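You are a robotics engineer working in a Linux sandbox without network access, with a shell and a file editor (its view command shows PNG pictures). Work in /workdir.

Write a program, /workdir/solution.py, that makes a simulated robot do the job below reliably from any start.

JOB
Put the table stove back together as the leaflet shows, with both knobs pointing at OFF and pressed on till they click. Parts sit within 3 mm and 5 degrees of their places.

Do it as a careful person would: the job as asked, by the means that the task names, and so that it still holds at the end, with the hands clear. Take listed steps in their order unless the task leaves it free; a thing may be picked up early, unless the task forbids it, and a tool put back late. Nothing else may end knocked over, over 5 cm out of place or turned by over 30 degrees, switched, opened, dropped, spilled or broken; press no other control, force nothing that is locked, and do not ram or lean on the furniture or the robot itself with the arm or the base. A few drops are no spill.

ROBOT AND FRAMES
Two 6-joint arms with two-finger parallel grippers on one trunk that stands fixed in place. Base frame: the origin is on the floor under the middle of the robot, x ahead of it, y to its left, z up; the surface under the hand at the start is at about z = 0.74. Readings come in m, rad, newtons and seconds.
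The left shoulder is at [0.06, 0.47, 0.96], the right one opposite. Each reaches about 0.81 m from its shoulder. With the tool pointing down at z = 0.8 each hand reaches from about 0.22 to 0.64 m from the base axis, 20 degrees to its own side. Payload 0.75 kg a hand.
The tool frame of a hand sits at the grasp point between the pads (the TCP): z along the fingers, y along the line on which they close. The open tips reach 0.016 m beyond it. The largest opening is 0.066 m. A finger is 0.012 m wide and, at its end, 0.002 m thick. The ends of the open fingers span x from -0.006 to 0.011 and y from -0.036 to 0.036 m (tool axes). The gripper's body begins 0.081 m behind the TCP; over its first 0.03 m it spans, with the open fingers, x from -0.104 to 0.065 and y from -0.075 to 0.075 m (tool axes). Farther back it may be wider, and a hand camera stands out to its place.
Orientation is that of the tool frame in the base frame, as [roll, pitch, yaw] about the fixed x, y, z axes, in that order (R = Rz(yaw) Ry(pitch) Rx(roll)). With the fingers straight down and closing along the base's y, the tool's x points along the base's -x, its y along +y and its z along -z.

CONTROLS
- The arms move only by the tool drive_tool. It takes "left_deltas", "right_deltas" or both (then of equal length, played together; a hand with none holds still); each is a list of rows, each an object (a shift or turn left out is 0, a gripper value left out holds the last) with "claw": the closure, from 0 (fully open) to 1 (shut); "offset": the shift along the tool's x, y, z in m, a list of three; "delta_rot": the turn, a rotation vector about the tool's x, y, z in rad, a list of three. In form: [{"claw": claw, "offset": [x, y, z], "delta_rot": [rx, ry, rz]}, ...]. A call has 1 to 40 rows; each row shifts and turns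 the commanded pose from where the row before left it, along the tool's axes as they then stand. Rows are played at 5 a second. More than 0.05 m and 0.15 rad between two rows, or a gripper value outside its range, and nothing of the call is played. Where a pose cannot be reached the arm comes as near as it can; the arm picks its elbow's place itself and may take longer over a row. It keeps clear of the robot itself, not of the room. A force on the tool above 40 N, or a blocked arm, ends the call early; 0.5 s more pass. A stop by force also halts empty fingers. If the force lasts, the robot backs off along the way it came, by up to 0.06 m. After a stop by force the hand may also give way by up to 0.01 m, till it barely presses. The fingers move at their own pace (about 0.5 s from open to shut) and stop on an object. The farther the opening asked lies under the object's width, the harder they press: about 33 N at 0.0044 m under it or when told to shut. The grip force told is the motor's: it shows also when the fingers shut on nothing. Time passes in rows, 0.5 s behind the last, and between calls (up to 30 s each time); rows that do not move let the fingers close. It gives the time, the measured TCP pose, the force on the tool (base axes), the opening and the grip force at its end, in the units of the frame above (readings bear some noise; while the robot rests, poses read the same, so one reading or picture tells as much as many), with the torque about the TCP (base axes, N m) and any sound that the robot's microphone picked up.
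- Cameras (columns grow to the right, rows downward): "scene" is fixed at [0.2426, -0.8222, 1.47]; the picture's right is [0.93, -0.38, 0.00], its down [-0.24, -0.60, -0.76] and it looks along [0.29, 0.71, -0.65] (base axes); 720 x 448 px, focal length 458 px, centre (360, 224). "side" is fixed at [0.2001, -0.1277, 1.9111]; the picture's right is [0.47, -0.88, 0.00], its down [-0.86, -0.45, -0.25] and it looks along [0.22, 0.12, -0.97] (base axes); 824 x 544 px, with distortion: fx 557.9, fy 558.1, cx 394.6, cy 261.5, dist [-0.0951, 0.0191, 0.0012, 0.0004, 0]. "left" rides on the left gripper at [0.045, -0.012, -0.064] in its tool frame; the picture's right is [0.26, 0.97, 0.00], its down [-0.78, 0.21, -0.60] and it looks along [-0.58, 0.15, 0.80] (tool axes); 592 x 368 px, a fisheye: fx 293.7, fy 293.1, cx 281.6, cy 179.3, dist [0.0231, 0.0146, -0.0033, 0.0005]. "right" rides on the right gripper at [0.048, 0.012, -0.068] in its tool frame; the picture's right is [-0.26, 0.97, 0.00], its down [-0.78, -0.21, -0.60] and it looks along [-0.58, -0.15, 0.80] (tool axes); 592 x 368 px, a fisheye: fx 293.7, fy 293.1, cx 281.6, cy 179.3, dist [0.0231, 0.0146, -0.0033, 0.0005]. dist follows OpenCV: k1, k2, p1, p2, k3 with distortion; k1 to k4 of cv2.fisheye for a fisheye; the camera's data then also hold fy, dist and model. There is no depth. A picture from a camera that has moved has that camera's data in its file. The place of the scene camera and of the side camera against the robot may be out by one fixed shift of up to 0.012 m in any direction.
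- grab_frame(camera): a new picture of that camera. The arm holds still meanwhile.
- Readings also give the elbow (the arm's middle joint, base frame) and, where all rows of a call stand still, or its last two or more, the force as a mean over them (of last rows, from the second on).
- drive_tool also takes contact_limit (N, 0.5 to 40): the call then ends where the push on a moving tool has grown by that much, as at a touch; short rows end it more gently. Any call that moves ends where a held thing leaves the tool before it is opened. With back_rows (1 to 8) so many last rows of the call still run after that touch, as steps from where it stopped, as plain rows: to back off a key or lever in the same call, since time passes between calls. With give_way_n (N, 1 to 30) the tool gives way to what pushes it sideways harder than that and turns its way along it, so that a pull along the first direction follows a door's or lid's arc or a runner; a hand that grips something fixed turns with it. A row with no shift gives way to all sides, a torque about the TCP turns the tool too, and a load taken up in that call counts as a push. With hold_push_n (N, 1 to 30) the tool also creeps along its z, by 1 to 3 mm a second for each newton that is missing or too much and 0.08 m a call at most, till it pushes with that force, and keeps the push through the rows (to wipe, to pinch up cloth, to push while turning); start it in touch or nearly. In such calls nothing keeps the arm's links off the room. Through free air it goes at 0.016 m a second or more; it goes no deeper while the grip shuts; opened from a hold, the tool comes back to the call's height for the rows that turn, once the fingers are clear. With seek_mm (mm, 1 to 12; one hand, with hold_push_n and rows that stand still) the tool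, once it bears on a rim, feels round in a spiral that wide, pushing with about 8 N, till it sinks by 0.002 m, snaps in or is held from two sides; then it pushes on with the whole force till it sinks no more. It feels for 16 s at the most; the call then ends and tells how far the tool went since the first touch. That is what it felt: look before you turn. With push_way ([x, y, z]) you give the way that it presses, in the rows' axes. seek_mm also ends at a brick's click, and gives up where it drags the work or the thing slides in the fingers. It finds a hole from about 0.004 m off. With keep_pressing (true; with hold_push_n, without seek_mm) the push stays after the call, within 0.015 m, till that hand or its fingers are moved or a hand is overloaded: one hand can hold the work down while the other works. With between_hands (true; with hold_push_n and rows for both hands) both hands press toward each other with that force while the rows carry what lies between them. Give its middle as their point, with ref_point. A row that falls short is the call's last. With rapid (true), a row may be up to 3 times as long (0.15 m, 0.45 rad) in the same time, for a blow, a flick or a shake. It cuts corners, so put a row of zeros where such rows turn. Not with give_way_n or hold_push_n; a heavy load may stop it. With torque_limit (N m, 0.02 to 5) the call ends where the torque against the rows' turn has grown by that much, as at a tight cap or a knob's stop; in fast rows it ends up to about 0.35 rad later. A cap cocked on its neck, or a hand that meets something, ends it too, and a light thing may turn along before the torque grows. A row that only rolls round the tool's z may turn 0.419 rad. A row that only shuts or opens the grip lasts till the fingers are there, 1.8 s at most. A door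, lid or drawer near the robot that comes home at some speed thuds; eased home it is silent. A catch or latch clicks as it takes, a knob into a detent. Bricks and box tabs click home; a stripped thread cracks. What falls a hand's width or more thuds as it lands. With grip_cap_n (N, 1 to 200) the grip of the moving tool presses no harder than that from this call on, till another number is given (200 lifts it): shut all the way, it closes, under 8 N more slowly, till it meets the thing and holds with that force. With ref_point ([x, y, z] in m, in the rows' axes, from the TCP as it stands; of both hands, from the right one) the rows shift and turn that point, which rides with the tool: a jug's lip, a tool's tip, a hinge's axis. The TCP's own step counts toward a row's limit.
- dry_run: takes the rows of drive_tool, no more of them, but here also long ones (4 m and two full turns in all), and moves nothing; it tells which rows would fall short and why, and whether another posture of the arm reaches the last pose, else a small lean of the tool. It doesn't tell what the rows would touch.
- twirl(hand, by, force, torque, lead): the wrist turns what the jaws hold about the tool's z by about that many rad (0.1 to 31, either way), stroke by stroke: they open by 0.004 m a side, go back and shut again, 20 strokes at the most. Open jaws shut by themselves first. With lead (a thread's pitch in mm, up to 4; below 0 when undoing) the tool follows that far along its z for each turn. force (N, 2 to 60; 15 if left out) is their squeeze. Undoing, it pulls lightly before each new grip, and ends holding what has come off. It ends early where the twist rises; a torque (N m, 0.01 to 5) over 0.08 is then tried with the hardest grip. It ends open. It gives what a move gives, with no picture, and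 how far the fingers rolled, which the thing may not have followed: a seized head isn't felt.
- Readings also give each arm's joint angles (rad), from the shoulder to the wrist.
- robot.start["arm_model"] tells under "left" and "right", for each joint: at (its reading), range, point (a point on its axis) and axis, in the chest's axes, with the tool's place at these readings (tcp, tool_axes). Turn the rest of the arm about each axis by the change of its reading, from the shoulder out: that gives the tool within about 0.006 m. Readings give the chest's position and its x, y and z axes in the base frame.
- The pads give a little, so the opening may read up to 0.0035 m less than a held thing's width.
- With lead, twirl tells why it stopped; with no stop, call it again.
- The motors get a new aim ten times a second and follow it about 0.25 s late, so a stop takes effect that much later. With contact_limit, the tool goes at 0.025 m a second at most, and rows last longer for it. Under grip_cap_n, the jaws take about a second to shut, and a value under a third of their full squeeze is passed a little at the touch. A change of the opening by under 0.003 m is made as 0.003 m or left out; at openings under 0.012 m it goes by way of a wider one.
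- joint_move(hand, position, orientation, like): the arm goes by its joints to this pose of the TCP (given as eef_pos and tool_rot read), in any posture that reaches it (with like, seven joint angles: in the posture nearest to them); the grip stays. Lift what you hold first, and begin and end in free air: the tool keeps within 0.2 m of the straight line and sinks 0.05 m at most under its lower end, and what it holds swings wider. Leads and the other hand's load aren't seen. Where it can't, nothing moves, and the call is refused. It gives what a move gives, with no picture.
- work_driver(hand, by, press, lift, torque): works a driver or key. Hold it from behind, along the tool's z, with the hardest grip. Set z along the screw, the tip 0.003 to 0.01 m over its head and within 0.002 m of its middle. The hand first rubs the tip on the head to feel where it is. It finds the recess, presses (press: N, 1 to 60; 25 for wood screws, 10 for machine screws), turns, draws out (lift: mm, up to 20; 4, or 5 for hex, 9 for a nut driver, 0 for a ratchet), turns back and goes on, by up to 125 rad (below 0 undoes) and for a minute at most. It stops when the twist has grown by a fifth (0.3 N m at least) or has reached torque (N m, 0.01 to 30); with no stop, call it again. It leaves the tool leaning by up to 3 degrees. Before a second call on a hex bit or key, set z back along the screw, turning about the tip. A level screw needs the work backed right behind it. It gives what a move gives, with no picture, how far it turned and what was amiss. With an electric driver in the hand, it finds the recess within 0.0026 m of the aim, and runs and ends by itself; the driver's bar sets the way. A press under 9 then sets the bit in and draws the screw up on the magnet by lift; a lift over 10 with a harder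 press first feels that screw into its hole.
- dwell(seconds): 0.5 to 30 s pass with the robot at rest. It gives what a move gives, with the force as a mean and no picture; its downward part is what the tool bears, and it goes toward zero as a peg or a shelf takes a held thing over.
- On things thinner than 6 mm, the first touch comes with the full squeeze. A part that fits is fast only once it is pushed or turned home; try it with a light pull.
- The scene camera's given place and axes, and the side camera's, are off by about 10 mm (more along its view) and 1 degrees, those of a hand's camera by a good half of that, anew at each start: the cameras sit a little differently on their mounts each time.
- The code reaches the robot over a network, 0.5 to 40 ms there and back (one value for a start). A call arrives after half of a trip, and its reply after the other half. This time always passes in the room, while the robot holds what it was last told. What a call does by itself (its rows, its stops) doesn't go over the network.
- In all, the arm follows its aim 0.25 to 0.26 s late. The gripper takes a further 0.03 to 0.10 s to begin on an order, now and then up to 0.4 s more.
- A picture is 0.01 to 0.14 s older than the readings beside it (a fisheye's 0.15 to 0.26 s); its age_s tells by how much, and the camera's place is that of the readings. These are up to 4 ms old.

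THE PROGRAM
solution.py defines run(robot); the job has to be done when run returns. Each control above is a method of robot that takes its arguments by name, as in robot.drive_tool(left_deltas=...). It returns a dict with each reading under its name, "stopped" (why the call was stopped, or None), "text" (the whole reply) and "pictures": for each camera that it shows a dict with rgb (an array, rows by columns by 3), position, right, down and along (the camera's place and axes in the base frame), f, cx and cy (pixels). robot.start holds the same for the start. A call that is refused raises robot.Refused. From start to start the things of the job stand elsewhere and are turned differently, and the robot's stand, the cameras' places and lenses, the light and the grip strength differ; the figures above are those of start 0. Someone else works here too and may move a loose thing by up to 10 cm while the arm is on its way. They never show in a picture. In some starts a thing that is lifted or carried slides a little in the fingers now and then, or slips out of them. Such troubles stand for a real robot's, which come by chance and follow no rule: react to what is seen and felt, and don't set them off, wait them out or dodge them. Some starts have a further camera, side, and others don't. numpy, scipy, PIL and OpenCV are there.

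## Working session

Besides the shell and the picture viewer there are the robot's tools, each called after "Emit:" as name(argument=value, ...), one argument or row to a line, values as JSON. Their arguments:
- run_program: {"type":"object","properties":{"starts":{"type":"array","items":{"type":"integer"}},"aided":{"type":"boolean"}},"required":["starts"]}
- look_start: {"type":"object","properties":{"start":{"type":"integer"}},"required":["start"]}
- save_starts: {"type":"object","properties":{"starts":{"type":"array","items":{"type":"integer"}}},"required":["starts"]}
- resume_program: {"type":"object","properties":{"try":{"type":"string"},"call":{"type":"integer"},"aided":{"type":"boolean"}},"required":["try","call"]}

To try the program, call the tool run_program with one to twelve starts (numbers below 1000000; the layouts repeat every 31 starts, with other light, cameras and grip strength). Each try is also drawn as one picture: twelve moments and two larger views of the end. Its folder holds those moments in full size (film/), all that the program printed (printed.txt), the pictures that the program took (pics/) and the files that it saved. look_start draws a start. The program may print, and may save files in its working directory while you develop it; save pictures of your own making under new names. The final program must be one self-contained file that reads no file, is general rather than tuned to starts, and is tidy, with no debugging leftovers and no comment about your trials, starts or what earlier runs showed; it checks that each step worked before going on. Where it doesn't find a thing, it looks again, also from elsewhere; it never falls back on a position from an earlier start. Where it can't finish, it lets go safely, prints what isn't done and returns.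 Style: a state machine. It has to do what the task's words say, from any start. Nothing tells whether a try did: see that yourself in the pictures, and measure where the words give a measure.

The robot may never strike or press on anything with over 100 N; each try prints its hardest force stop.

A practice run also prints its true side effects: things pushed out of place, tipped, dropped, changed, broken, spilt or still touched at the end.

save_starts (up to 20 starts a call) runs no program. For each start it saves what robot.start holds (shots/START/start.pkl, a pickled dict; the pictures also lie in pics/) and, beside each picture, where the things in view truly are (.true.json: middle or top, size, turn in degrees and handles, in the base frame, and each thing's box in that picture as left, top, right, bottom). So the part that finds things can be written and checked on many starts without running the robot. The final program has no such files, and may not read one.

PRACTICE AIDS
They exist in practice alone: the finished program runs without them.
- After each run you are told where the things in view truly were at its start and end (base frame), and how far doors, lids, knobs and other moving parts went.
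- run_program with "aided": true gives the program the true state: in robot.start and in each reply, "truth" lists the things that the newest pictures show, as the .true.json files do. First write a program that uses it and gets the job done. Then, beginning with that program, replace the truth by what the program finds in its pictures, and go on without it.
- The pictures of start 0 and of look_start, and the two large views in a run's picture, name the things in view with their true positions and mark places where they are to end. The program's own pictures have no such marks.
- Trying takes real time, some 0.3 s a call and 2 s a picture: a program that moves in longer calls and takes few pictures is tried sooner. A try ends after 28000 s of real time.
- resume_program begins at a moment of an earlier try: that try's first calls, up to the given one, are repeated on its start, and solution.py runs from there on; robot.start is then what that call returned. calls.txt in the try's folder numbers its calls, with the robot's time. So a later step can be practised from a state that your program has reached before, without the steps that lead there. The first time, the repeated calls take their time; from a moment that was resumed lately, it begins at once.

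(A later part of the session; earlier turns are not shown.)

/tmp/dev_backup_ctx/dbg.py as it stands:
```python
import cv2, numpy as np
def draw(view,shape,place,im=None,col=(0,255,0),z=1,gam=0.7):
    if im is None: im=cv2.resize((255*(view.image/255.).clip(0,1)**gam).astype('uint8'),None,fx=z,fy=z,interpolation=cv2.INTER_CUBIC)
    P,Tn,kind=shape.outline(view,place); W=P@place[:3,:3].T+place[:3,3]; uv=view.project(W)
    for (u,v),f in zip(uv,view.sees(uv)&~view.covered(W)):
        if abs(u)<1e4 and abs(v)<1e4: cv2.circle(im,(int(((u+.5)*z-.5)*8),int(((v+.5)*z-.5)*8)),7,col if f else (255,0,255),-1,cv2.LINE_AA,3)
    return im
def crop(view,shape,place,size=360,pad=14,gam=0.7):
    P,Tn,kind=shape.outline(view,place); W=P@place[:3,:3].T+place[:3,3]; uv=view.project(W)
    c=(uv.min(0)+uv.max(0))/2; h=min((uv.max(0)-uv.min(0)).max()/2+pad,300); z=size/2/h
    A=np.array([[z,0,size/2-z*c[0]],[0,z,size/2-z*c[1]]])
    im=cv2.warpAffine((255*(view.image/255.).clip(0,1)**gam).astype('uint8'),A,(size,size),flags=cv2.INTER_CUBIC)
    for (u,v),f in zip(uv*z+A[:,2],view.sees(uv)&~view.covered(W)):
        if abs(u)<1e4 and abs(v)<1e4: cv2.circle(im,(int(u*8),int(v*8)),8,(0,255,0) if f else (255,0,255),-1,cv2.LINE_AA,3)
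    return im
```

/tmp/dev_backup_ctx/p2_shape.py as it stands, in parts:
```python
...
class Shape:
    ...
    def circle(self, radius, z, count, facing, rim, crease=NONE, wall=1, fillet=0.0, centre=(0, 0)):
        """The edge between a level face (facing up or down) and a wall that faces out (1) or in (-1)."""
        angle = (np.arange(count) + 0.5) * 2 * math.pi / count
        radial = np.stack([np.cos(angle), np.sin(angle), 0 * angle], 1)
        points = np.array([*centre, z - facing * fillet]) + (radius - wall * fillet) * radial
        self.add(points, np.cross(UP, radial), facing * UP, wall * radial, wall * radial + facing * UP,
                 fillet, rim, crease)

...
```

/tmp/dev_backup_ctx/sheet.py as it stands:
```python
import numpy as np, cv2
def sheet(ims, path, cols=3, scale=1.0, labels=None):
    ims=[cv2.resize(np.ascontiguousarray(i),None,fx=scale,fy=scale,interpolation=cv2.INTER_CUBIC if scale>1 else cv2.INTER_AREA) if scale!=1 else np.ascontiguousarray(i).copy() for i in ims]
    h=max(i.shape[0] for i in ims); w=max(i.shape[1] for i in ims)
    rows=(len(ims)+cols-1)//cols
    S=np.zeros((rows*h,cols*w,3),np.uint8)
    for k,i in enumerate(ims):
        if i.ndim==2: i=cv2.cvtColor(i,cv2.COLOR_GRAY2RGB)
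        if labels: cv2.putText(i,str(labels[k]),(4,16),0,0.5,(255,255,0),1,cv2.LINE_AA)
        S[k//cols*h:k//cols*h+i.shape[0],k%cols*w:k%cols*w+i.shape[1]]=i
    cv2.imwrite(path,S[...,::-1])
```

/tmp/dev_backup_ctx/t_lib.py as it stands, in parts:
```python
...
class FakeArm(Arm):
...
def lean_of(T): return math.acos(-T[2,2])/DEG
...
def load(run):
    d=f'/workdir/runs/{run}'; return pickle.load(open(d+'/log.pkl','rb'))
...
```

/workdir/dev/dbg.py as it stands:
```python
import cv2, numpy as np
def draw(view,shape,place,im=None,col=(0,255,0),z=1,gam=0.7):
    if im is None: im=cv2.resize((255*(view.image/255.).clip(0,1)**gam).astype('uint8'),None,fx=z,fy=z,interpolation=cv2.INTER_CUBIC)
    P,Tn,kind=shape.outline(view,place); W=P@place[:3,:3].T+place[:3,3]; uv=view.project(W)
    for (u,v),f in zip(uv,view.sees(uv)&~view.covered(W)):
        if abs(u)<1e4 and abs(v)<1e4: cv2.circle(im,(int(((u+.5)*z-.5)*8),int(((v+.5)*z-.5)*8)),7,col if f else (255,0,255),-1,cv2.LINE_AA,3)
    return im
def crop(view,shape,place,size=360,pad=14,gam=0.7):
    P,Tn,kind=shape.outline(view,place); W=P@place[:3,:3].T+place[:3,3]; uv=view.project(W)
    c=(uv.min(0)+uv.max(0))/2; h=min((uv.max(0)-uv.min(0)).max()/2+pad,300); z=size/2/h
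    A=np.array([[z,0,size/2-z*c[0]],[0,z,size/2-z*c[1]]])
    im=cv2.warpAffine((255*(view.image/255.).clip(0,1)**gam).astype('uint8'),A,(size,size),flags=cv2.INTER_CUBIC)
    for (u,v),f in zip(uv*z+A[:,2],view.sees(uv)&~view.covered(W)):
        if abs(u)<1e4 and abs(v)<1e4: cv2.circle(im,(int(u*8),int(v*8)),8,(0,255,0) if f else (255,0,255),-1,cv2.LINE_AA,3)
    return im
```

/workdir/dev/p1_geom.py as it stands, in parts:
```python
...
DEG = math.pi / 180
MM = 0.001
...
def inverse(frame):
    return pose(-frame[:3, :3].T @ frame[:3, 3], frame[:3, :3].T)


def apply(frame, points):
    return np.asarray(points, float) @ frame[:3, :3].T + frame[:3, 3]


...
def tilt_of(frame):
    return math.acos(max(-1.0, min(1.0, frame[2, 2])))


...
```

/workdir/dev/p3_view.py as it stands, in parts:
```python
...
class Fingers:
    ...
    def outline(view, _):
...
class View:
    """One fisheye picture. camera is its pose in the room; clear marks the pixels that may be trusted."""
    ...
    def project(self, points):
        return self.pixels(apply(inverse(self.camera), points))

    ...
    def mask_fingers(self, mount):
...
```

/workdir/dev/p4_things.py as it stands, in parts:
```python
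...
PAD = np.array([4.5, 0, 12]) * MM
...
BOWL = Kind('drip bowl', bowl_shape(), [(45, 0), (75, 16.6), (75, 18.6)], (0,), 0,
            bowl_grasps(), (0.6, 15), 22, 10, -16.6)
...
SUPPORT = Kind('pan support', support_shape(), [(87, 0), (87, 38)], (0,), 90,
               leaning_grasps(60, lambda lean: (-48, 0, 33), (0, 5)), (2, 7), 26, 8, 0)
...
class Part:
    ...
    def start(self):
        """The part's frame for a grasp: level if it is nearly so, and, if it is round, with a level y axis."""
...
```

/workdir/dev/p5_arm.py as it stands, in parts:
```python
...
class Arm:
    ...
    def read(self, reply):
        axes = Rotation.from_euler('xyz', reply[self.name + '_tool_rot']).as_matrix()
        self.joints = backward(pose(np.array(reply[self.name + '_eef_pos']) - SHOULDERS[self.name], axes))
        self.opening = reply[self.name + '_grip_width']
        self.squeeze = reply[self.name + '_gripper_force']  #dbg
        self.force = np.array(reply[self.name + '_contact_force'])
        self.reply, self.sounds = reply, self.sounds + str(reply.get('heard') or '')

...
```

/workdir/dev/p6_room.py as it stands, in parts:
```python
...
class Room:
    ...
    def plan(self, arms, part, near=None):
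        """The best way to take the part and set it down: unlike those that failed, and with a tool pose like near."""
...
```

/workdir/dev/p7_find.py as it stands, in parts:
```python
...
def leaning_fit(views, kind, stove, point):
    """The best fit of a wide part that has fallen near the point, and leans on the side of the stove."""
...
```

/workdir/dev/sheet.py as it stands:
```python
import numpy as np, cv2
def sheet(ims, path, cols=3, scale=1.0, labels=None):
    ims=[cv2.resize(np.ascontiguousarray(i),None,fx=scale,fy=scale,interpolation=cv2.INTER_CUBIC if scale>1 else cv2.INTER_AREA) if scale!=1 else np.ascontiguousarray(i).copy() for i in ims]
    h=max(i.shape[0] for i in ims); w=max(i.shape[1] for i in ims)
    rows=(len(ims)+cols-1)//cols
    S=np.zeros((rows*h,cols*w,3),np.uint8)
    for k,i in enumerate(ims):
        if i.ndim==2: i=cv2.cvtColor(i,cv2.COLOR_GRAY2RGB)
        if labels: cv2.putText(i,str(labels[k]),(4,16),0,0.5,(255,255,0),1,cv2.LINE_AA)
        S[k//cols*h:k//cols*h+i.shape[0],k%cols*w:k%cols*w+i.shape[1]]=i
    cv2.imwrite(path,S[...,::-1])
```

```bash
cd /workdir/dev; sed -n 30,45p t_lib.py; cat > t_lean.py <<'E'
exec(open('/workdir/dev/t_lib.py').read())
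def note(*a,**k): pass
from multiprocessing import Pool
C=[('040_start3',67,SUPPORT,(46,205)),('040_start5',71,SUPPORT,(50,297)),('040_start7',105,SUPPORT,(51,-234)),('040_start0',26,BOWL,(6,221)),('040_start20',23,BOWL,(-12,197)),('040_start20',89,BOWL,(-92,-250))]
def one(c):
    run,p,kind,xy=c; L=load(run); S=L['stove']; vs=[]
    for e in L['pics'][p+1:p+3]:
        q=dict(e['pic']); q['rgb']=cv2.imdecode(q['rgb'],1); v=View(q,e['opening']); v.camera=e['camera']; v.mask_fingers(e['mount']); vs.append(v)
    t=time.time(); f=leaning_fit(vs,kind,S,apply(S,[xy[0]*MM,xy[1]*MM,0])); t=time.time()-t
    room=Room(); room.stove=S; part=[q for q in room.parts if q.kind is kind][xy[1]<0]; part.place=f.place
    pl=room.plan([FakeArm('left'),FakeArm('right')],part)
    print(run,kind.name,f'{t:.0f}s s{f.score:.2f} q{f.quality:.2f}',apply(inverse(S)@f.place,kind.middle)*1000,f'tilt {tilt_of(f.place)/DEG:.0f}', pl and (pl.arm.name,round(pl.cost,2),round(lean_of(pl.start@pl.take)),(apply(inverse(S)@pl.start@pl.take,PAD)*1000).round()))
    im=vs[0].image[...,::-1].astype(np.uint8).copy()
    for u in vs[0].project(apply(f.place,kind.shape.outline(vs[0],f.place)[0])): cv2.circle(im,tuple(np.rint(u).astype(int)),1,(0,255,0),-1)
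    return im
with Pool(6) as P: ims=P.map(one,C)
cv2.imwrite('/tmp/a.png',np.vstack([np.hstack(ims[:3]),np.hstack(ims[3:])]))
E
OMP_NUM_THREADS=1 python t_lean.py
```

```text
def load(run):
    d=f'/workdir/runs/{run}'; return pickle.load(open(d+'/log.pkl','rb'))
def getview(L,i):
    e=L['pics'][i]; p=dict(e['pic']); p['rgb']=cv2.imdecode(p['rgb'],1); v=View(p,e['opening']); v.camera=e['camera']; v.mask_fingers(e['mount']); v.tool=e['camera']@inverse(e['mount']); v.index=i; return v
def true_parts(L,i):
    """(kind, place, tilt) in the program's frame for the things in picture i (tilt direction unknown)"""
    T=L['pics'][i]['truth'] or []; st=[t for e in L['pics'] if e['truth'] for t in e['truth'] if t['name']=='table stove'][0]
    W=L['stove']@inverse(pose([st['centre'][0]+.0005,st['centre'][1],STOVE_Z],rot_z((st['yaw']+90)*DEG))); inv={v:k for k,v in NAMES.items()}
    return [(KINDS[inv[t['name']]],apply(W,t['centre']),t) for t in T if t['name'] in inv]multiprocessing.pool.RemoteTraceback: 
"""
Traceback (most recent call last):
  File "/workdir/dev/t_lean.py", line 10, in one
    room=Room(); room.stove=S; part=[q for q in room.parts if q.kind is kind][xy[1]<0]; part.place=f.place
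                                    ~~~~~~~~~~~~~~~~~~~~~~~~~~~~~~~~~~~~~~~~~^^^^^^^^^
IndexError: list index out of range
"""

The above exception was the direct cause of the following exception:

Traceback (most recent call last):
  File "/workdir/dev/t_lean.py", line 16, in <module>
    with Pool(6) as P: ims=P.map(one,C)
                           ~~~~~^^^^^^^
IndexError: list index out of range
```

```bash
cd /workdir/dev; sed -i 's/run,p,kind,xy=c; /run,p,kind,xy=C[c]; /; s/P.map(one,C)/P.map(one,range(6))/' t_lean.py; OMP_NUM_THREADS=1 python t_lean.py
```

```text
040_start20 drip bowl 4s s0.79 q0.84 [ -87.7 -277.4  -17. ] tilt 34 ('right', np.float64(0.39), 34, array([ -30., -262.,   -3.]))
040_start3 pan support 15s s0.82 q0.85 [ 83.3 262.4  -3.9] tilt 26 ('left', np.float64(0.62), 32, array([ 44., 288.,   1.]))
040_start7 pan support 15s s0.74 q0.78 [  79.8 -263.2   -2.4] tilt 27 ('right', np.float64(0.4), 11, array([  53., -236.,   25.]))
040_start0 drip bowl 4s s0.83 q0.88 [  6.7 280.7 -23.7] tilt 36 ('left', np.float64(0.39), 39, array([-54., 277., -16.]))
040_start5 pan support 15s s0.80 q0.83 [ 50.9 292.8  -5.9] tilt 25 ('left', np.float64(0.27), 18, array([ 25., 261.,  19.]))
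```

View /tmp/a.png

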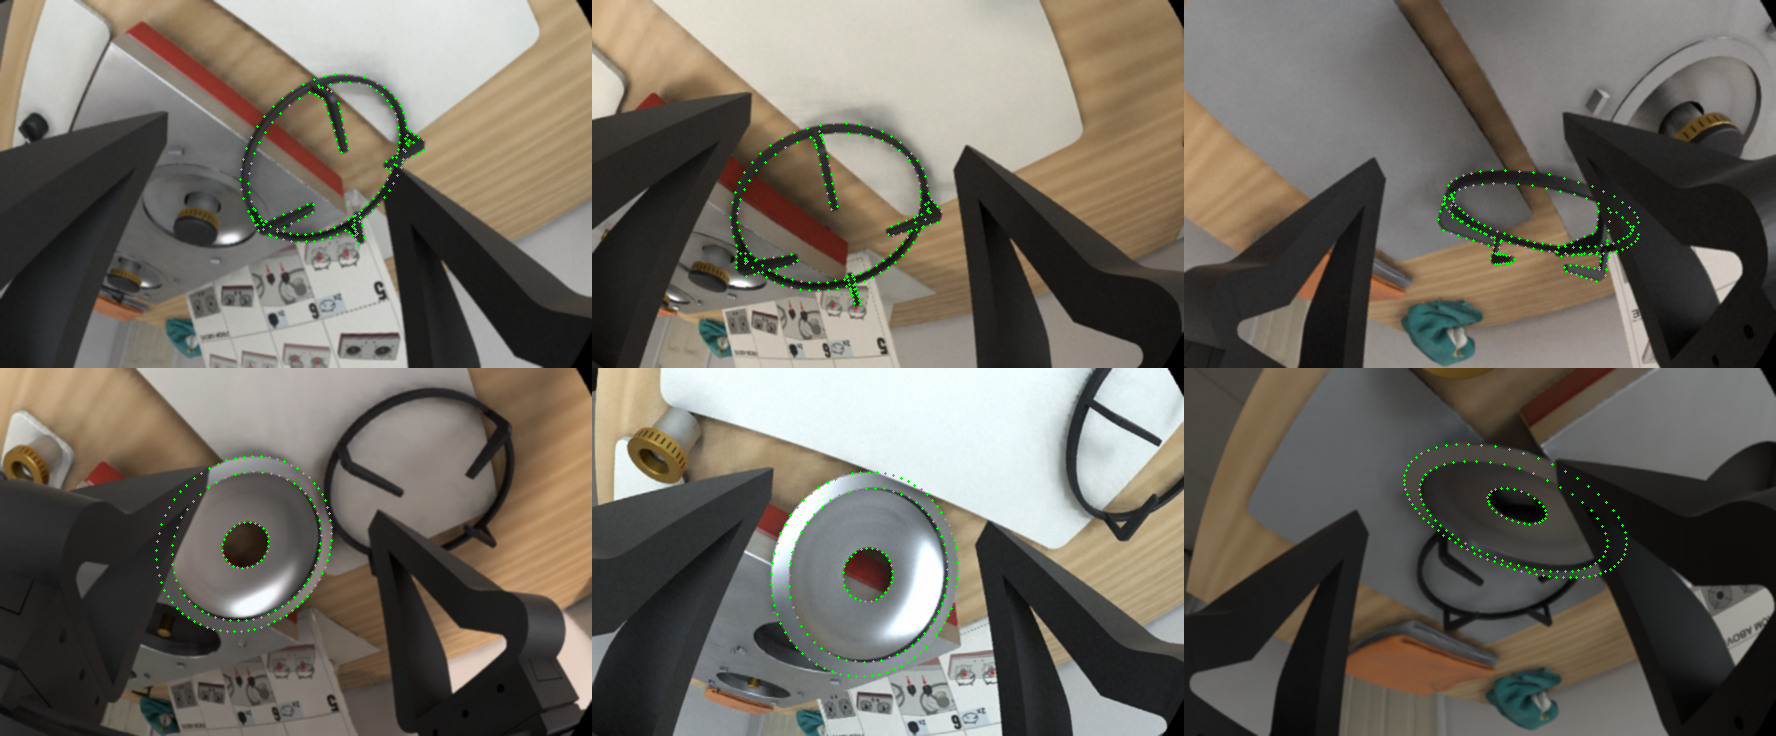

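```bash
cd /workdir; ls; ls dev; wc -l dev/p*.py; cat dev/mk.sh; diff <(cat dev/good_038/p8_job.py) dev/p8_job.py | head -50
```

```text
__pycache__
dev
pics
runs
shots
solution.py
start0
summ.py
summ.txt
summ2.py
base0.py
bundle.py
cam0.py
caps.pkl
dbg.py
ex1.py
ex2.py
ex3.py
ex4.py
ex5.py
ex6.py
ex7.py
ex8.py
ex9.py
final_before_tidy.py
good_034
good_038
h1.py
h2.py
h3.py
hooks.py
k0.py
kin0.py
mk.sh
mounts.pkl
mounts2.pkl
n.sh
p0_head.py
p1_geom.py
p2_shape.py
p3_view.py
p4_old.py
p4_things.py
p5_arm.py
p6_old.py
p6_room.py
p7_find.py
p8_job.py
sh.py
sheet.py
show.py
stovefit.pkl
t1.py
t2.py
t3.py
t_bowl.py
t_bowl2.py
t_bowl3.py
t_c.py
t_det.py
t_end.py
t_far.py
t_fing.py
t_fing2.py
t_flip.py
t_h2.py
t_hand.py
t_k2.py
t_kh.py
t_kin.py
t_kin2.py
t_knob.py
t_lean.py
t_lib.py
t_model.py
t_model2.py
t_plan.py
t_play.py
t_pre.py
t_push.py
t_r.py
t_rel.py
t_shapes.py
t_sp0.py
t_sp1.py
t_sp2.py
t_stove.py
t_sur.py
t_sur2.py
v0.py
x0.py
x1.py
x2.py
x3.py
x4.py
x5.py
x6.py
x7.py
    14 dev/p0_head.py
   103 dev/p1_geom.py
   118 dev/p2_shape.py
   216 dev/p3_view.py
    64 dev/p4_old.py
   228 dev/p4_things.py
   196 dev/p5_arm.py
    81 dev/p6_old.py
   223 dev/p6_room.py
   196 dev/p7_find.py
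   540 dev/p8_job.py
  1979 total
#!/bin/bash
# mk.sh dev | final [extra files]
cd /workdir/dev; M="p1_geom.py p2_shape.py p3_view.py p4_things.py p5_arm.py p6_room.py p7_find.py p8_job.py"
if [ "$1" = final ]; then cat p0_head.py $M | grep -v '#dbg$' > ../solution.py; else shift; cat $M hooks.py "$@" > ../solution.py; fi
python -m py_compile ../solution.py
```

```bash
cd /workdir/dev; cat p8_job.py
```

```text
# ---------------------------------------------------------------------------
# The job, as a state machine: each state is a method that returns the next
# ---------------------------------------------------------------------------

# Looks: the aim in the stove's frame (mm) on the left side, heading and lean (degrees), distance (mm)
CALIBRATION_LOOKS = [(-60, 60, -20, 0, 300), (-45, 80, -60, 20, 240), (-35, 80, 5, 30, 220), (-20, 110, -95, 25, 320),
                     (-110, 60, -10, 15, 340)]
SURVEY_LOOKS = [(-195, 50, -30, 5, 250), (-200, 170, 10, 0, 250), (-200, 290, -10, 0, 270), (-140, 420, 0, 0, 320),
                (70, 420, 0, 10, 310)]
STOVE_LOOKS = [(10, 120, -30, 15, 230), (-80, 45, -30, 15, 210)]
SLACK = np.array([0.9, 0.9, 1.5, 25, 25, 30]) * 0.001
NO_LOAD = np.zeros((0, 3))
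FIRM_TOUCH = 15
MOST_TRIES, MOST_TROUBLES = 8, 40


class Hindered(Exception):
    """A move could not be made."""


class Job:
    def __init__(self, robot):
        self.robot, self.room = robot, Room()
        self.arms = [Arm(robot, name) for name in SHOULDERS]
        self.part = self.plan = self.arm = None
        self.held = self.taken_at = self.target = None
        self.stove_doubted = self.stove_checked = False
        self.troubles = self.inspections = 0

    def run(self):
        state = self.calibrate
        while state:
            note(state.__name__, self.part)  #dbg
            try:
                state = state()
            except (Hindered, self.robot.Refused) as trouble:
                print(f'{self.part or "looking"}: {trouble}')
                note('  TROUBLE', trouble)  #dbg
                self.troubles += 1
                if state == self.finish:
                    return
                if self.troubles > MOST_TROUBLES:
                    state = self.finish
                else:
                    state = self.let_down if state == self.put_back else self.recover

    # -- Moving and looking

    def travel(self, arm, target):
        """Takes a hand to the target through free air, with the other hand at its home."""
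        other = self.arms[1 - self.arms.index(arm)]
        if target is not arm.home and norm(other.tool[:3, 3] - other.home[:3, 3]) > 0.03:
            self.travel(other, other.home)
        holding = arm is self.arm and self.held is not None
        route = self.room.route(arm, target, apply(inverse(self.held), self.part.kind.hull) if holding else NO_LOAD)
        if route is None:
            raise Hindered('no clear way')
        for joints in route:
            if abs(joints - arm.joints).max() > 0.04 and not arm.sweep(joints):
                raise Hindered(arm.reply['stopped'])
        self.glide(arm, target)

    @staticmethod
    def glide(arm, target, pace=0.012):
        if not arm.glide(target, pace):
            raise Hindered(arm.reply['stopped'] or 'out of reach')

    def look_at(self, arm, aim, heading, lean, distance):
        """A view of a point, or None where the arm cannot get one."""
        tool = self.room.gaze(arm, aim, heading, lean, distance)
        if tool is None:
            return None
        self.travel(arm, tool)
        return arm.look()

    def look_round(self, arm, looks, height):
        side = 1 if arm.name == 'left' else -1
        for x, y, heading, lean, distance in looks:
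            aim = apply(self.room.stove, [x * MM, side * y * MM, height - STOVE_Z])
            view = self.look_at(arm, aim, side * heading * DEG, lean * DEG, distance * MM)
            if view:
                yield view

    def nearest_arm(self, point):
        return min(self.arms, key=lambda arm: norm(point - SHOULDERS[arm.name]))

    def stove_shape(self):
        return stove_shape([part.side for part in self.room.parts if part.kind is BOWL and part.seated])

    def covers(self):
        return [(part.kind.shape, part.place) for part in self.room.parts if part.seated and part.kind is not BOWL]

    def offset_in(self, view, near):
        """By how much the view shows the stove, near a point, away from where it is known to be."""
        stove = self.room.stove
        view.covers += self.covers()
        found = fit([view], self.stove_shape(), stove, 0.0013, 0.004)
        offset = apply(found.place @ inverse(stove), near) - near
        note(f'  stove q{found.quality:.2f}/{found.met}', offset * 1000); keep(view, None, found.place, 'stove')  #dbg
        self.stove_doubted = found.quality < 0.6 or norm(offset) > 0.003
        return offset if found.quality > 0.55 else np.zeros(3)

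    def adopt(self, fits, wanted):
        """Gives the best of the fits (kind, fit) to those of the wanted parts that have no place yet."""
        for kind, found in sorted(fits, key=lambda pair: -pair[1].score):
            part = next((part for part in wanted if part.kind is kind and part.place is None), None)
            if part is None:
                continue
            failed_there = sum(norm(found.place[:3, 3] - spot) < 0.02 for spot, _ in part.failures)
            if found.score < 0.53 + 0.06 * failed_there:
                continue
            rivals = [other for other in self.room.parts if overlap(kind, found.place, other)]
            if all(not other.seated and other not in wanted and other.score < found.score + 0.03 for other in rivals):
                for other in rivals:
                    other.place = None
                part.place, part.score = found.place, found.score
                note_fit(self, part, found, 'adopt')  #dbg
        for left, right in zip(self.room.parts[::2], self.room.parts[1::2]):
            if left.kind is right.kind and not left.seated and not right.seated:
                aside = [0 if part.place is None else apply(inverse(self.room.stove), part.place[:3, 3])[1]
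                         for part in (left, right)]
                if aside[0] < aside[1]:
                    left.place, right.place, left.score, right.score = right.place, left.place, right.score, left.score

    def holds(self):
        low, high = self.part.kind.widths
        return low < self.arm.opening < high

    def look_at_load(self):
        """Measures how the part sits in the fingers, and gives the view."""
        kind, view, tool = self.part.kind, self.arm.look(), self.arm.tool
        if not self.holds():
            raise Hindered('it slipped out')
        found = fit_in_hand(view, kind, tool, self.held)
        note(f'  load w {self.arm.opening*1000:.1f} q{found.quality:.2f}/{found.met}', difference(inverse(self.held) @ pose(kind.middle), inverse(tool) @ found.place @ pose(kind.middle))[:5] * 1000, true_of(self, view, kind, found.place)); keep(view, kind, found.place, 'load')  #dbg
        if found.quality > 0.5:
            self.held = inverse(found.place) @ tool
        view.covers = [(kind.shape, tool @ inverse(self.held))]
        return view

    def lift_height(self):
        return 0.095 if self.part.kind is BOWL else 0.035

    # -- States

    def calibrate(self):
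        """Finds the stove, and from pictures of it how far arms and cameras are from their readings."""
        shape, seen = stove_shape(), []

        def sight(arm, view, reach, turn):
            found = search_stove(view, shape, self.room.stove, reach, turn)
            note('  stove', arm.name, f'{found.quality:.2f}/{found.met}', quiet=True)  #dbg
            if found.quality > 0.6 and found.met > 60:
                seen.append((arm, view.joints, inverse(view.camera) @ found.place, found.information))
                self.room.stove = calibrate(self.arms, seen, found.place if len(seen) == 1 else self.room.stove)

        views = {arm: [arm.view_of(self.robot.start)] for arm in self.arms}
        for arm in self.arms:
            arm.find_mount(views[arm])
            sight(arm, views[arm][0], 0.2, 15 * DEG)
        for arm in self.arms:
            for k, look in enumerate(CALIBRATION_LOOKS):
                arm.grip(0.033 if k in (0, 2) else FULL_OPENING)
                for view in self.look_round(arm, [look], STOVE_Z if seen else STOVE_Z + 0.08):
                    views[arm].append(view)
                    arm.find_mount(views[arm]) if k in (0, 4) else None
                    sight(arm, view, *((0.05, 7 * DEG) if seen else (0.2, 15 * DEG)))
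        if min(sum(sighting[0] is arm for sighting in seen) for arm in self.arms) < 2:
            print('the stove was not found')
            return self.finish
        self.room.stove_known = True
        return self.survey

    def survey(self):
        """Finds the loose parts."""
        views = [view for arm in reversed(self.arms) for view in self.look_round(arm, SURVEY_LOOKS, BOARD_Z)]
        stove, parts = self.room.stove, self.room.parts
        kinds = list({part.kind: None for part in parts})
        self.adopt([(kind, found) for kind in kinds for found in sightings(views, kind, stove)], parts)
        return self.choose

    def check_stove(self):
        """Finds the stove anew with a free hand's camera, in case it has been moved."""
        holding, shape, old = self.held is not None, self.stove_shape(), self.room.stove
        arm = next(arm for arm in self.arms if (arm is self.arm) != holding)
        arm.grip(FULL_OPENING)
        views = list(self.look_round(arm, CALIBRATION_LOOKS[2:], STOVE_Z))
        for view in views:
            view.covers = self.covers()
        guesses = [old] + [search_stove(view, shape, old, 0.11, 15 * DEG).place for view in views]
        stove = level_stove(views, shape, guesses)
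        note('  stove now', difference(old, stove) * 1000)  #dbg
        self.stove_doubted, self.stove_checked = False, True
        if abs(apply(inverse(old) @ stove, STOVE_CORNERS) - STOVE_CORNERS).max() > 0.0035:
            self.room.move_stove(stove)
            self.plan.goal = stove @ inverse(old) @ self.plan.goal
            if not holding:
                self.part.place, self.part.seated = None, False
        return self.carry if holding else self.choose

    def choose(self):
        """Takes up the first step of the leaflet that is not done."""
        self.part = next((part for part in self.room.parts if not (part.seated and part.centred)), None)
        if self.part is None:
            return self.inspect if self.inspections < 3 else self.finish
        self.part.tries += 1
        if self.part.seated:
            self.part.centred = self.part.tries > MOST_TRIES
            return self.check_bowl
        if self.part.tries > MOST_TRIES:
            return self.finish
        return self.find if self.part.place is None else self.approach

    def find(self):
        """Looks for the part: first where it was last seen, then all over the table."""
        part, stove = self.part, self.room.stove
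        own = next(arm for arm in self.arms if arm.name == part.side)

        def looks():
            if part.last_seen is not None:
                arm = self.nearest_arm(part.last_seen)
                arm.grip(FULL_OPENING)
                spot = ground(stove, part.last_seen)
                x, y, _ = spot - SHOULDERS[arm.name]
                for turn in (-35, 35):
                    yield self.look_at(arm, spot, math.atan2(y, x) + turn * DEG, 10 * DEG, 0.25)
            for arm in sorted(self.arms, key=lambda arm: arm is not own):
                arm.grip(FULL_OPENING)
                yield from self.look_round(arm, SURVEY_LOOKS, BOARD_Z)
                yield from self.look_round(arm, STOVE_LOOKS, STOVE_Z)

        views = []
        for view in filter(None, looks()):
            views.append(view)
            if len(views) >= 2:
                fits = sightings(views[-2:], part.kind, stove)
                fits.append(best_fit(views[-2:], part.kind.shape, [part.seat(stove)], 0.006, 0.002, (-0.002, 0.002)))
                self.adopt([(part.kind, found) for found in fits], [part])
                if part.place is not None:
                    part.seated = part.sits(stove) and (part.clicked or part.kind is not KNOB)
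                    return self.choose if part.seated else self.approach
        return self.choose

    def approach(self):
        """Brings a hand before the part and looks at it from there, till plan and picture agree."""
        part, near = self.part, None
        if part.kind is BOWL and norm((part.place - part.seat(self.room.stove))[:3, 3]) < 0.025:
            return self.slide_bowl
        for _ in range(4):
            part.last_seen = apply(part.place, part.kind.middle)
            self.plan = plan = self.room.plan(self.arms, part, near)
            if plan is None:
                note('  NO PLAN')  #dbg
                break
            arm, tool = plan.arm, plan.start @ plan.take
            note(f'  plan {arm.name} cost {plan.cost:.2f} lean {tilt_of(-tool)/DEG:.0f}>{tilt_of(-plan.goal@plan.give)/DEG:.0f} final {plan.final}')  #dbg
            if near is not None and arm is self.arm and (abs(difference(near, tool)) < [0.02] * 3 + [0.3] * 3).all():
                return self.take
            self.arm, near = arm, tool
            arm.grip(part.kind.opening)
            before, top = tool @ pose([0, 0, -0.035]), apply(part.place, part.kind.hull)[:, 2].max()
            self.travel(arm, shifted(before, max(top + 0.038 - before[2, 3], 0.012) * UP))
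            view = arm.look()
            found = closer_fit([view], part.kind, self.room.stove, part.place)
            note_fit(self, part, found, 'pre')  #dbg
            if not found.convincing:
                part.failures.append((part.place[:3, 3], tool))
                break
            part.place = side_up(view, part.kind, found.place)
        part.place = None
        return self.choose

    def take(self):
        """Closes the fingers on the part and lifts it."""
        part, plan, arm = self.part, self.plan, self.arm
        tool = plan.start @ plan.take
        part.failures.append((part.place[:3, 3], tool))
        self.glide(arm, tool @ BACK)
        arm.settle(tool @ BACK, PAD, 1.4 * SLACK, 4)
        self.glide(arm, tool, 0.005)
        if norm(arm.miss(tool, PAD, arm.joints)[:3]) > 0.008:
            raise Hindered('the fingers met something')
        arm.settle(tool, PAD, 1.3 * SLACK, 5)
        miss = arm.miss(tool, PAD, arm.joints)[:3] * 1000  #dbg
        arm.grip(0)
        note(f'  closed {arm.opening*1000:.1f} {arm.squeeze:.0f}', miss)  #dbg
        if not self.holds():
            raise Hindered('the grip missed')
        part.failures.pop()
        step = difference(plan.take @ pose(PAD), inverse(plan.start) @ arm.tool @ pose(PAD))
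        as_met = nudged(plan.hold @ pose(PAD), step * [1, 0, 1, 0, 1, 0]) @ pose(-PAD)
        self.held = plan.hold if part.kind is BOWL else as_met
        self.taken_at, self.stove_checked, arm.sounds = arm.tool, False, ''
        if part.kind is KNOB and part.sits(self.room.stove):
            return self.press
        part.place, part.clicked = None, False
        self.glide(arm, shifted(arm.tool, 0.012 * UP), 0.003)
        self.glide(arm, shifted(arm.tool, self.lift_height() * UP), 0.008)
        self.look_at_load()
        return self.carry

    def carry(self):
        """Carries the part to above its goal, and measures part and goal in one picture."""
        kind, plan, arm = self.part.kind, self.plan, self.arm
        tool = plan.goal @ (plan.give if kind is BOWL else self.held)
        lowest = apply(tool @ inverse(self.held), kind.hull)[:, 2].min()
        self.travel(arm, shifted(tool, (plan.mouth + 0.018 - lowest) * UP))
        self.target = shifted(plan.goal, self.offset_in(self.look_at_load(), plan.goal[:3, 3]))
        if self.stove_doubted and not self.stove_checked:
            return self.check_stove
        return self.lay_bowl if kind is BOWL else self.set_down

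    def lay_bowl(self):
        """Lands the far edge of the hanging bowl behind the well, and lowers the near edge."""
        arm = self.arm
        tool = self.target @ self.plan.give
        hanging, pads = tool @ inverse(self.held), apply(tool, PAD)
        level = pose(pads, swing(hanging[:3, 2], UP)) @ pose(-pads) @ hanging
        onward = unit((level[:3, 3] - pads) * [1, 1, 0])
        far, goal = BOWL.radius * onward - BOWL.seat * UP, self.target[:3, 3] - 0.002 * onward
        landing = shifted(tool, goal + far - apply(hanging @ inverse(level), level[:3, 3] + far))
        ending = shifted(tool, goal - level[:3, 3] + 0.018 * UP)
        self.glide(arm, shifted(landing, 0.008 * UP), 0.008)
        arm.settle(shifted(landing, 0.008 * UP), PAD, 2 * SLACK, 3)
        self.glide(arm, landing, 0.004)
        self.glide(arm, ending, 0.005)
        arm.settle(ending, PAD, 2 * SLACK, 2)
        note('  end miss', arm.miss(ending, PAD, arm.joints)[:3] * 1000, f'w {arm.opening*1000:.1f}', 'far', self.room.stove[:3, :3].T @ onward)  #dbg
        self.part.place, self.held = self.target, None
        o = f'  release F {arm.force}'  #dbg
        arm.grip(0.026)
        o += f' {arm.force}'  #dbg
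        self.glide(arm, shifted(arm.tool, 0.002 * UP - 0.014 * onward), 0.003)
        note(o, arm.force)  #dbg
        return self.withdraw

    def set_down(self):
        """Lowers the part to its goal; where it stands on a rim, feels for the hole."""
        kind, plan, arm = self.part.kind, self.plan, self.arm
        tool, foot = self.target @ self.held, inverse(self.held)[:3, 3]
        over = shifted(tool, (plan.mouth + 0.003 - plan.goal[2, 3]) * UP)
        self.glide(arm, over, 0.005)
        arm.settle(over, foot, SLACK)
        o = f'  down {arm.miss(over, foot, arm.joints)[:3]*1000}'  #dbg

        def height():
            return -arm.miss(tool, foot, arm.joints)[2]

        stalls = 0
        while height() > 0.0025 and stalls < 2:
            before = height()
            self.glide(arm, shifted(tool, max(before - 0.005, 0.0005) * UP), 0.002)
            stalls = stalls + (2 if arm.force[2] > FIRM_TOUCH else 1) if before - height() < 0.001 else 0
            m = arm.miss(tool, foot, arm.joints) * -1000; o += f' ({m[0]:.1f},{m[1]:.1f},{m[2]:.1f})F{arm.force[2]:.0f}'  #dbg
        note(o)  #dbg
        standing = 0.008 if kind is KNOB else 0.0045
        if height() > standing and plan.final and kind is not SUPPORT:
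            arm.seek(8)
            note('  sought', arm.miss(tool, foot, arm.joints)[:3] * -1000, arm.force)  #dbg
        if not self.holds():
            raise Hindered('it slipped out')
        if height() > standing:
            self.glide(arm, shifted(arm.tool, 0.015 * UP), 0.004)
            self.part.tries += 1
            return self.carry if self.part.tries % 4 else self.put_back
        if kind is KNOB and plan.final:
            return self.press
        if arm.force[2] < FIRM_TOUCH:
            arm.settle(shifted(tool, (max(height(), 0) + 0.0005) * UP), foot, SLACK * [1, 1, 1.3, 1, 1, 1], 6)
        note('  rest', arm.miss(tool, foot, arm.joints)[:3] * -1000)  #dbg
        return self.let_go

    def press(self):
        """Presses the knob on till it clicks."""
        arm, part, strain = self.arm, self.part, 0
        while True:
            part.clicked |= 'snap' in arm.sounds or 'click' in arm.sounds
            if part.clicked or strain > 0.045 or arm.force[2] > 31:
                break
            before = arm.tool
            self.glide(arm, shifted(before, -0.004 * UP), 0.003)
            strain += max(0.004 - (before[2, 3] - arm.tool[2, 3]), 0.001)
        note('  press', arm.force, f'{strain * 1000:.0f}', part.clicked)  #dbg
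        self.glide(arm, shifted(arm.tool, strain * UP), 0.004)
        return self.let_go

    def let_go(self):
        self.part.place, self.held = self.arm.tool @ inverse(self.held), None
        self.arm.grip(self.part.kind.opening)
        return self.withdraw

    def withdraw(self):
        """Draws the hand back, and sees whether the part sits in its place."""
        part, stove, arm = self.part, self.room.stove, self.arm
        part.last_seen = part.place[:3, 3]
        self.glide(arm, shifted(arm.tool @ pose([0, 0, -0.012]), 0.008 * UP), 0.004)
        self.glide(arm, shifted(arm.tool @ pose([0, 0, -0.025]), 0.012 * UP), 0.008)
        arm.grip(FULL_OPENING)
        view = arm.look()
        guesses = [part.place, pose(part.seat(stove)[:3, 3], self.plan.goal[:3, :3])][:1 + self.plan.final]
        found = best_fit([view], part.kind.shape, guesses, 0.006, 0.0015, (-0.002, 0.002), 0.003, 0.05)
        view.covers = [(part.kind.shape, found.place)] * (part.kind is not BOWL)
        part.seated = part.kind is BOWL
        found.place = shifted(side_up(view, part.kind, found.place), -self.offset_in(view, part.last_seen))
        note_after(self, view, found)  #dbg
        part.place, part.score = found.place if found.convincing else None, found.score
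        strict = part.kind is SUPPORT and part.tries < 3
        part.seated = part.sits(stove, 0.0023 if strict else 0.0045) and (part.clicked or part.kind is not KNOB)
        if part.kind is BOWL and not part.seated:
            part.place = None
        return self.check_stove if self.stove_doubted else self.choose

    def slide_bowl(self):
        """Presses on the raised side of a bowl that is wedged in its well, and slides it home."""
        part, seat = self.part, self.part.seat(self.room.stove)
        self.arm = arm = self.nearest_arm(seat[:3, 3])
        flange = 0.070 * unit((part.place - seat)[:3, 3] * [1, 1, 0]) + BOWL.height * UP
        end = seat[:3, 3] + flange
        tools = pokes(arm, end)
        tool = tools[self.room.hand_cost(arm, tools, part).argmin()]
        start = shifted(tool, part.place[:3, 3] + swing(UP, part.place[:3, 2]) @ flange - end)
        note('  slide', (part.place - seat)[:3, 3] * 1000, (start - tool)[:3, 3] * 1000, f'lean {tilt_of(-tool)/DEG:.0f}')  #dbg
        arm.grip(0)
        self.travel(arm, shifted(start, 0.03 * UP))
        self.glide(arm, shifted(start, 0.004 * UP), 0.006)
        arm.settle(shifted(start, 0.004 * UP), PAD, 2 * SLACK, 3)
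        self.glide(arm, shifted(start, -0.005 * UP), 0.002)
        note('  slid', arm.miss(start, PAD, arm.joints)[:3] * -1000, arm.force)  #dbg
        self.glide(arm, shifted(tool, -0.002 * UP), 0.002)
        note('  slid', arm.miss(tool, PAD, arm.joints)[:3] * -1000, arm.force)  #dbg
        self.glide(arm, shifted(arm.tool, 0.03 * UP), 0.006)
        part.place, part.last_seen = None, end - flange
        return self.choose

    def check_bowl(self):
        """The bowl has play in its well: sees whether it has to be pushed to the middle."""
        part, stove = self.part, self.room.stove
        jet = part.seat(stove)[:3, 3] - BOWL.seat * UP
        self.arm = arm = self.nearest_arm(jet)
        arm.grip(FULL_OPENING)
        x, y, _ = jet - SHOULDERS[arm.name]
        views = (self.look_at(arm, jet, math.atan2(y, x) + turn * DEG, 20 * DEG, 0.17) for turn in (0, 35, -35))
        offsets = (bowl_offset(view, part, stove) for view in views if view)
        offset = next((offset for offset in offsets if offset is not None), None)
        if offset is not None and norm(offset) > 0.0018 and len(part.pushes) < MOST_TRIES:
            push = self.room.push(arm, part, offset)
            if push:
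                part.pushes.append(push)
                return self.push_bowl
        if offset is None or norm(offset) > 0.003:
            print(f'the {part} may lie off the middle of its well')
        part.centred = True
        return self.choose

    def push_bowl(self):
        """Pushes the bowl from inside with the shut fingers: farther after a short push, less after a long one."""
        part, arm = self.part, self.arm
        seat, (way, tool) = part.seat(self.room.stove), part.pushes[-1]
        aim = 0.0008 * sum(first @ second for (first, _), (second, _) in zip(part.pushes, part.pushes[1:])) - 0.0009
        arm.grip(0)
        self.travel(arm, shifted(tool, 0.03 * UP - 0.012 * way))
        self.glide(arm, shifted(tool, -0.012 * way), 0.008)
        arm.settle(shifted(tool, -0.009 * way), PAD, 2 * SLACK, 3)
        o = f'  pushing {aim * 1000:.1f}'  #dbg
        for step in range(8):
            short = aim - driven_to(arm.tool, seat, way)
            o += f' {driven_to(arm.tool, seat, way) * 1000:.1f}'  #dbg
            if short < 0.0011:
                break
            self.glide(arm, shifted(tool, (aim - 0.35 * min(short, 0.009) + 0.0004 * step) * way), 0.002)
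        note(o, arm.miss(tool, PAD, arm.joints)[:3] * -1000)  #dbg
        self.glide(arm, shifted(tool, -0.012 * way), 0.005)
        self.glide(arm, shifted(tool, 0.03 * UP - 0.012 * way), 0.008)
        return self.check_bowl

    def recover(self):
        """After a hindered move or a lost grip: frees the hand, and has the part looked for anew."""
        if self.held is not None and self.holds():
            return self.put_back
        if self.held is not None:
            self.part.last_seen, self.held = apply(self.arm.tool, PAD), None
        for arm in self.arms:
            if arm.tool[2, 3] < 0.9:
                if self.part and arm.opening > 0.0005:
                    arm.grip(max(arm.opening, self.part.kind.opening))
                arm.glide(shifted(arm.tool @ pose([0, 0, -0.02]), 0.03 * UP), 0.008)
        if self.part is None:
            return self.survey if self.room.stove_known else self.calibrate
        if not self.part.seated:
            self.part.place = None
        return self.choose

    def put_back(self):
        """Takes the part back to where it came from."""
        self.glide(self.arm, shifted(self.arm.tool, 0.02 * UP), 0.005)
        self.travel(self.arm, shifted(self.taken_at, self.lift_height() * UP))
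        return self.let_down

    def let_down(self):
        """Lowers the part till it is borne, and opens the fingers."""
        arm = self.arm
        for _ in range(60):
            before = arm.tool
            if not arm.glide(shifted(before, -0.006 * UP), 0.004) or arm.force[2] > 9 or before[2, 3] < TABLE_Z + 0.02:
                break
        self.part.last_seen, self.held = apply(arm.tool, PAD), None
        return self.recover

    def inspect(self):
        """Looks the stove over, and has whatever is no longer in its place done again."""
        self.inspections += 1
        for arm in self.arms:
            arm.grip(FULL_OPENING)
            views = list(self.look_round(arm, STOVE_LOOKS, STOVE_Z))
            for part in self.room.parts[4:]:
                shown = seeing(views, part.kind, part.place) if part.side == arm.name else []
                if shown:
                    found = best_fit(shown, part.kind.shape, [part.place], 0.004, 0.002, shift=0.003, turn=0.04)
                    note_fit(self, part, found, 'inspect')  #dbg
                    part.place = found.place if found.score > 0.25 else None
                    if not part.sits(self.room.stove, 0.006):
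                        part.seated, part.place = False, None
        return self.finish if all(part.seated for part in self.room.parts) else self.choose

    def finish(self):
        """Tells what is not done, lets go, and takes the hands away."""
        for part in self.room.parts:
            if not part.seated:
                print(f'not done: the {part} is not in its place')
        if self.held is not None:
            self.let_down()
            self.recover()
        for arm in self.arms:
            self.travel(arm, arm.home)


def run(robot):
    Job(robot).run()
```

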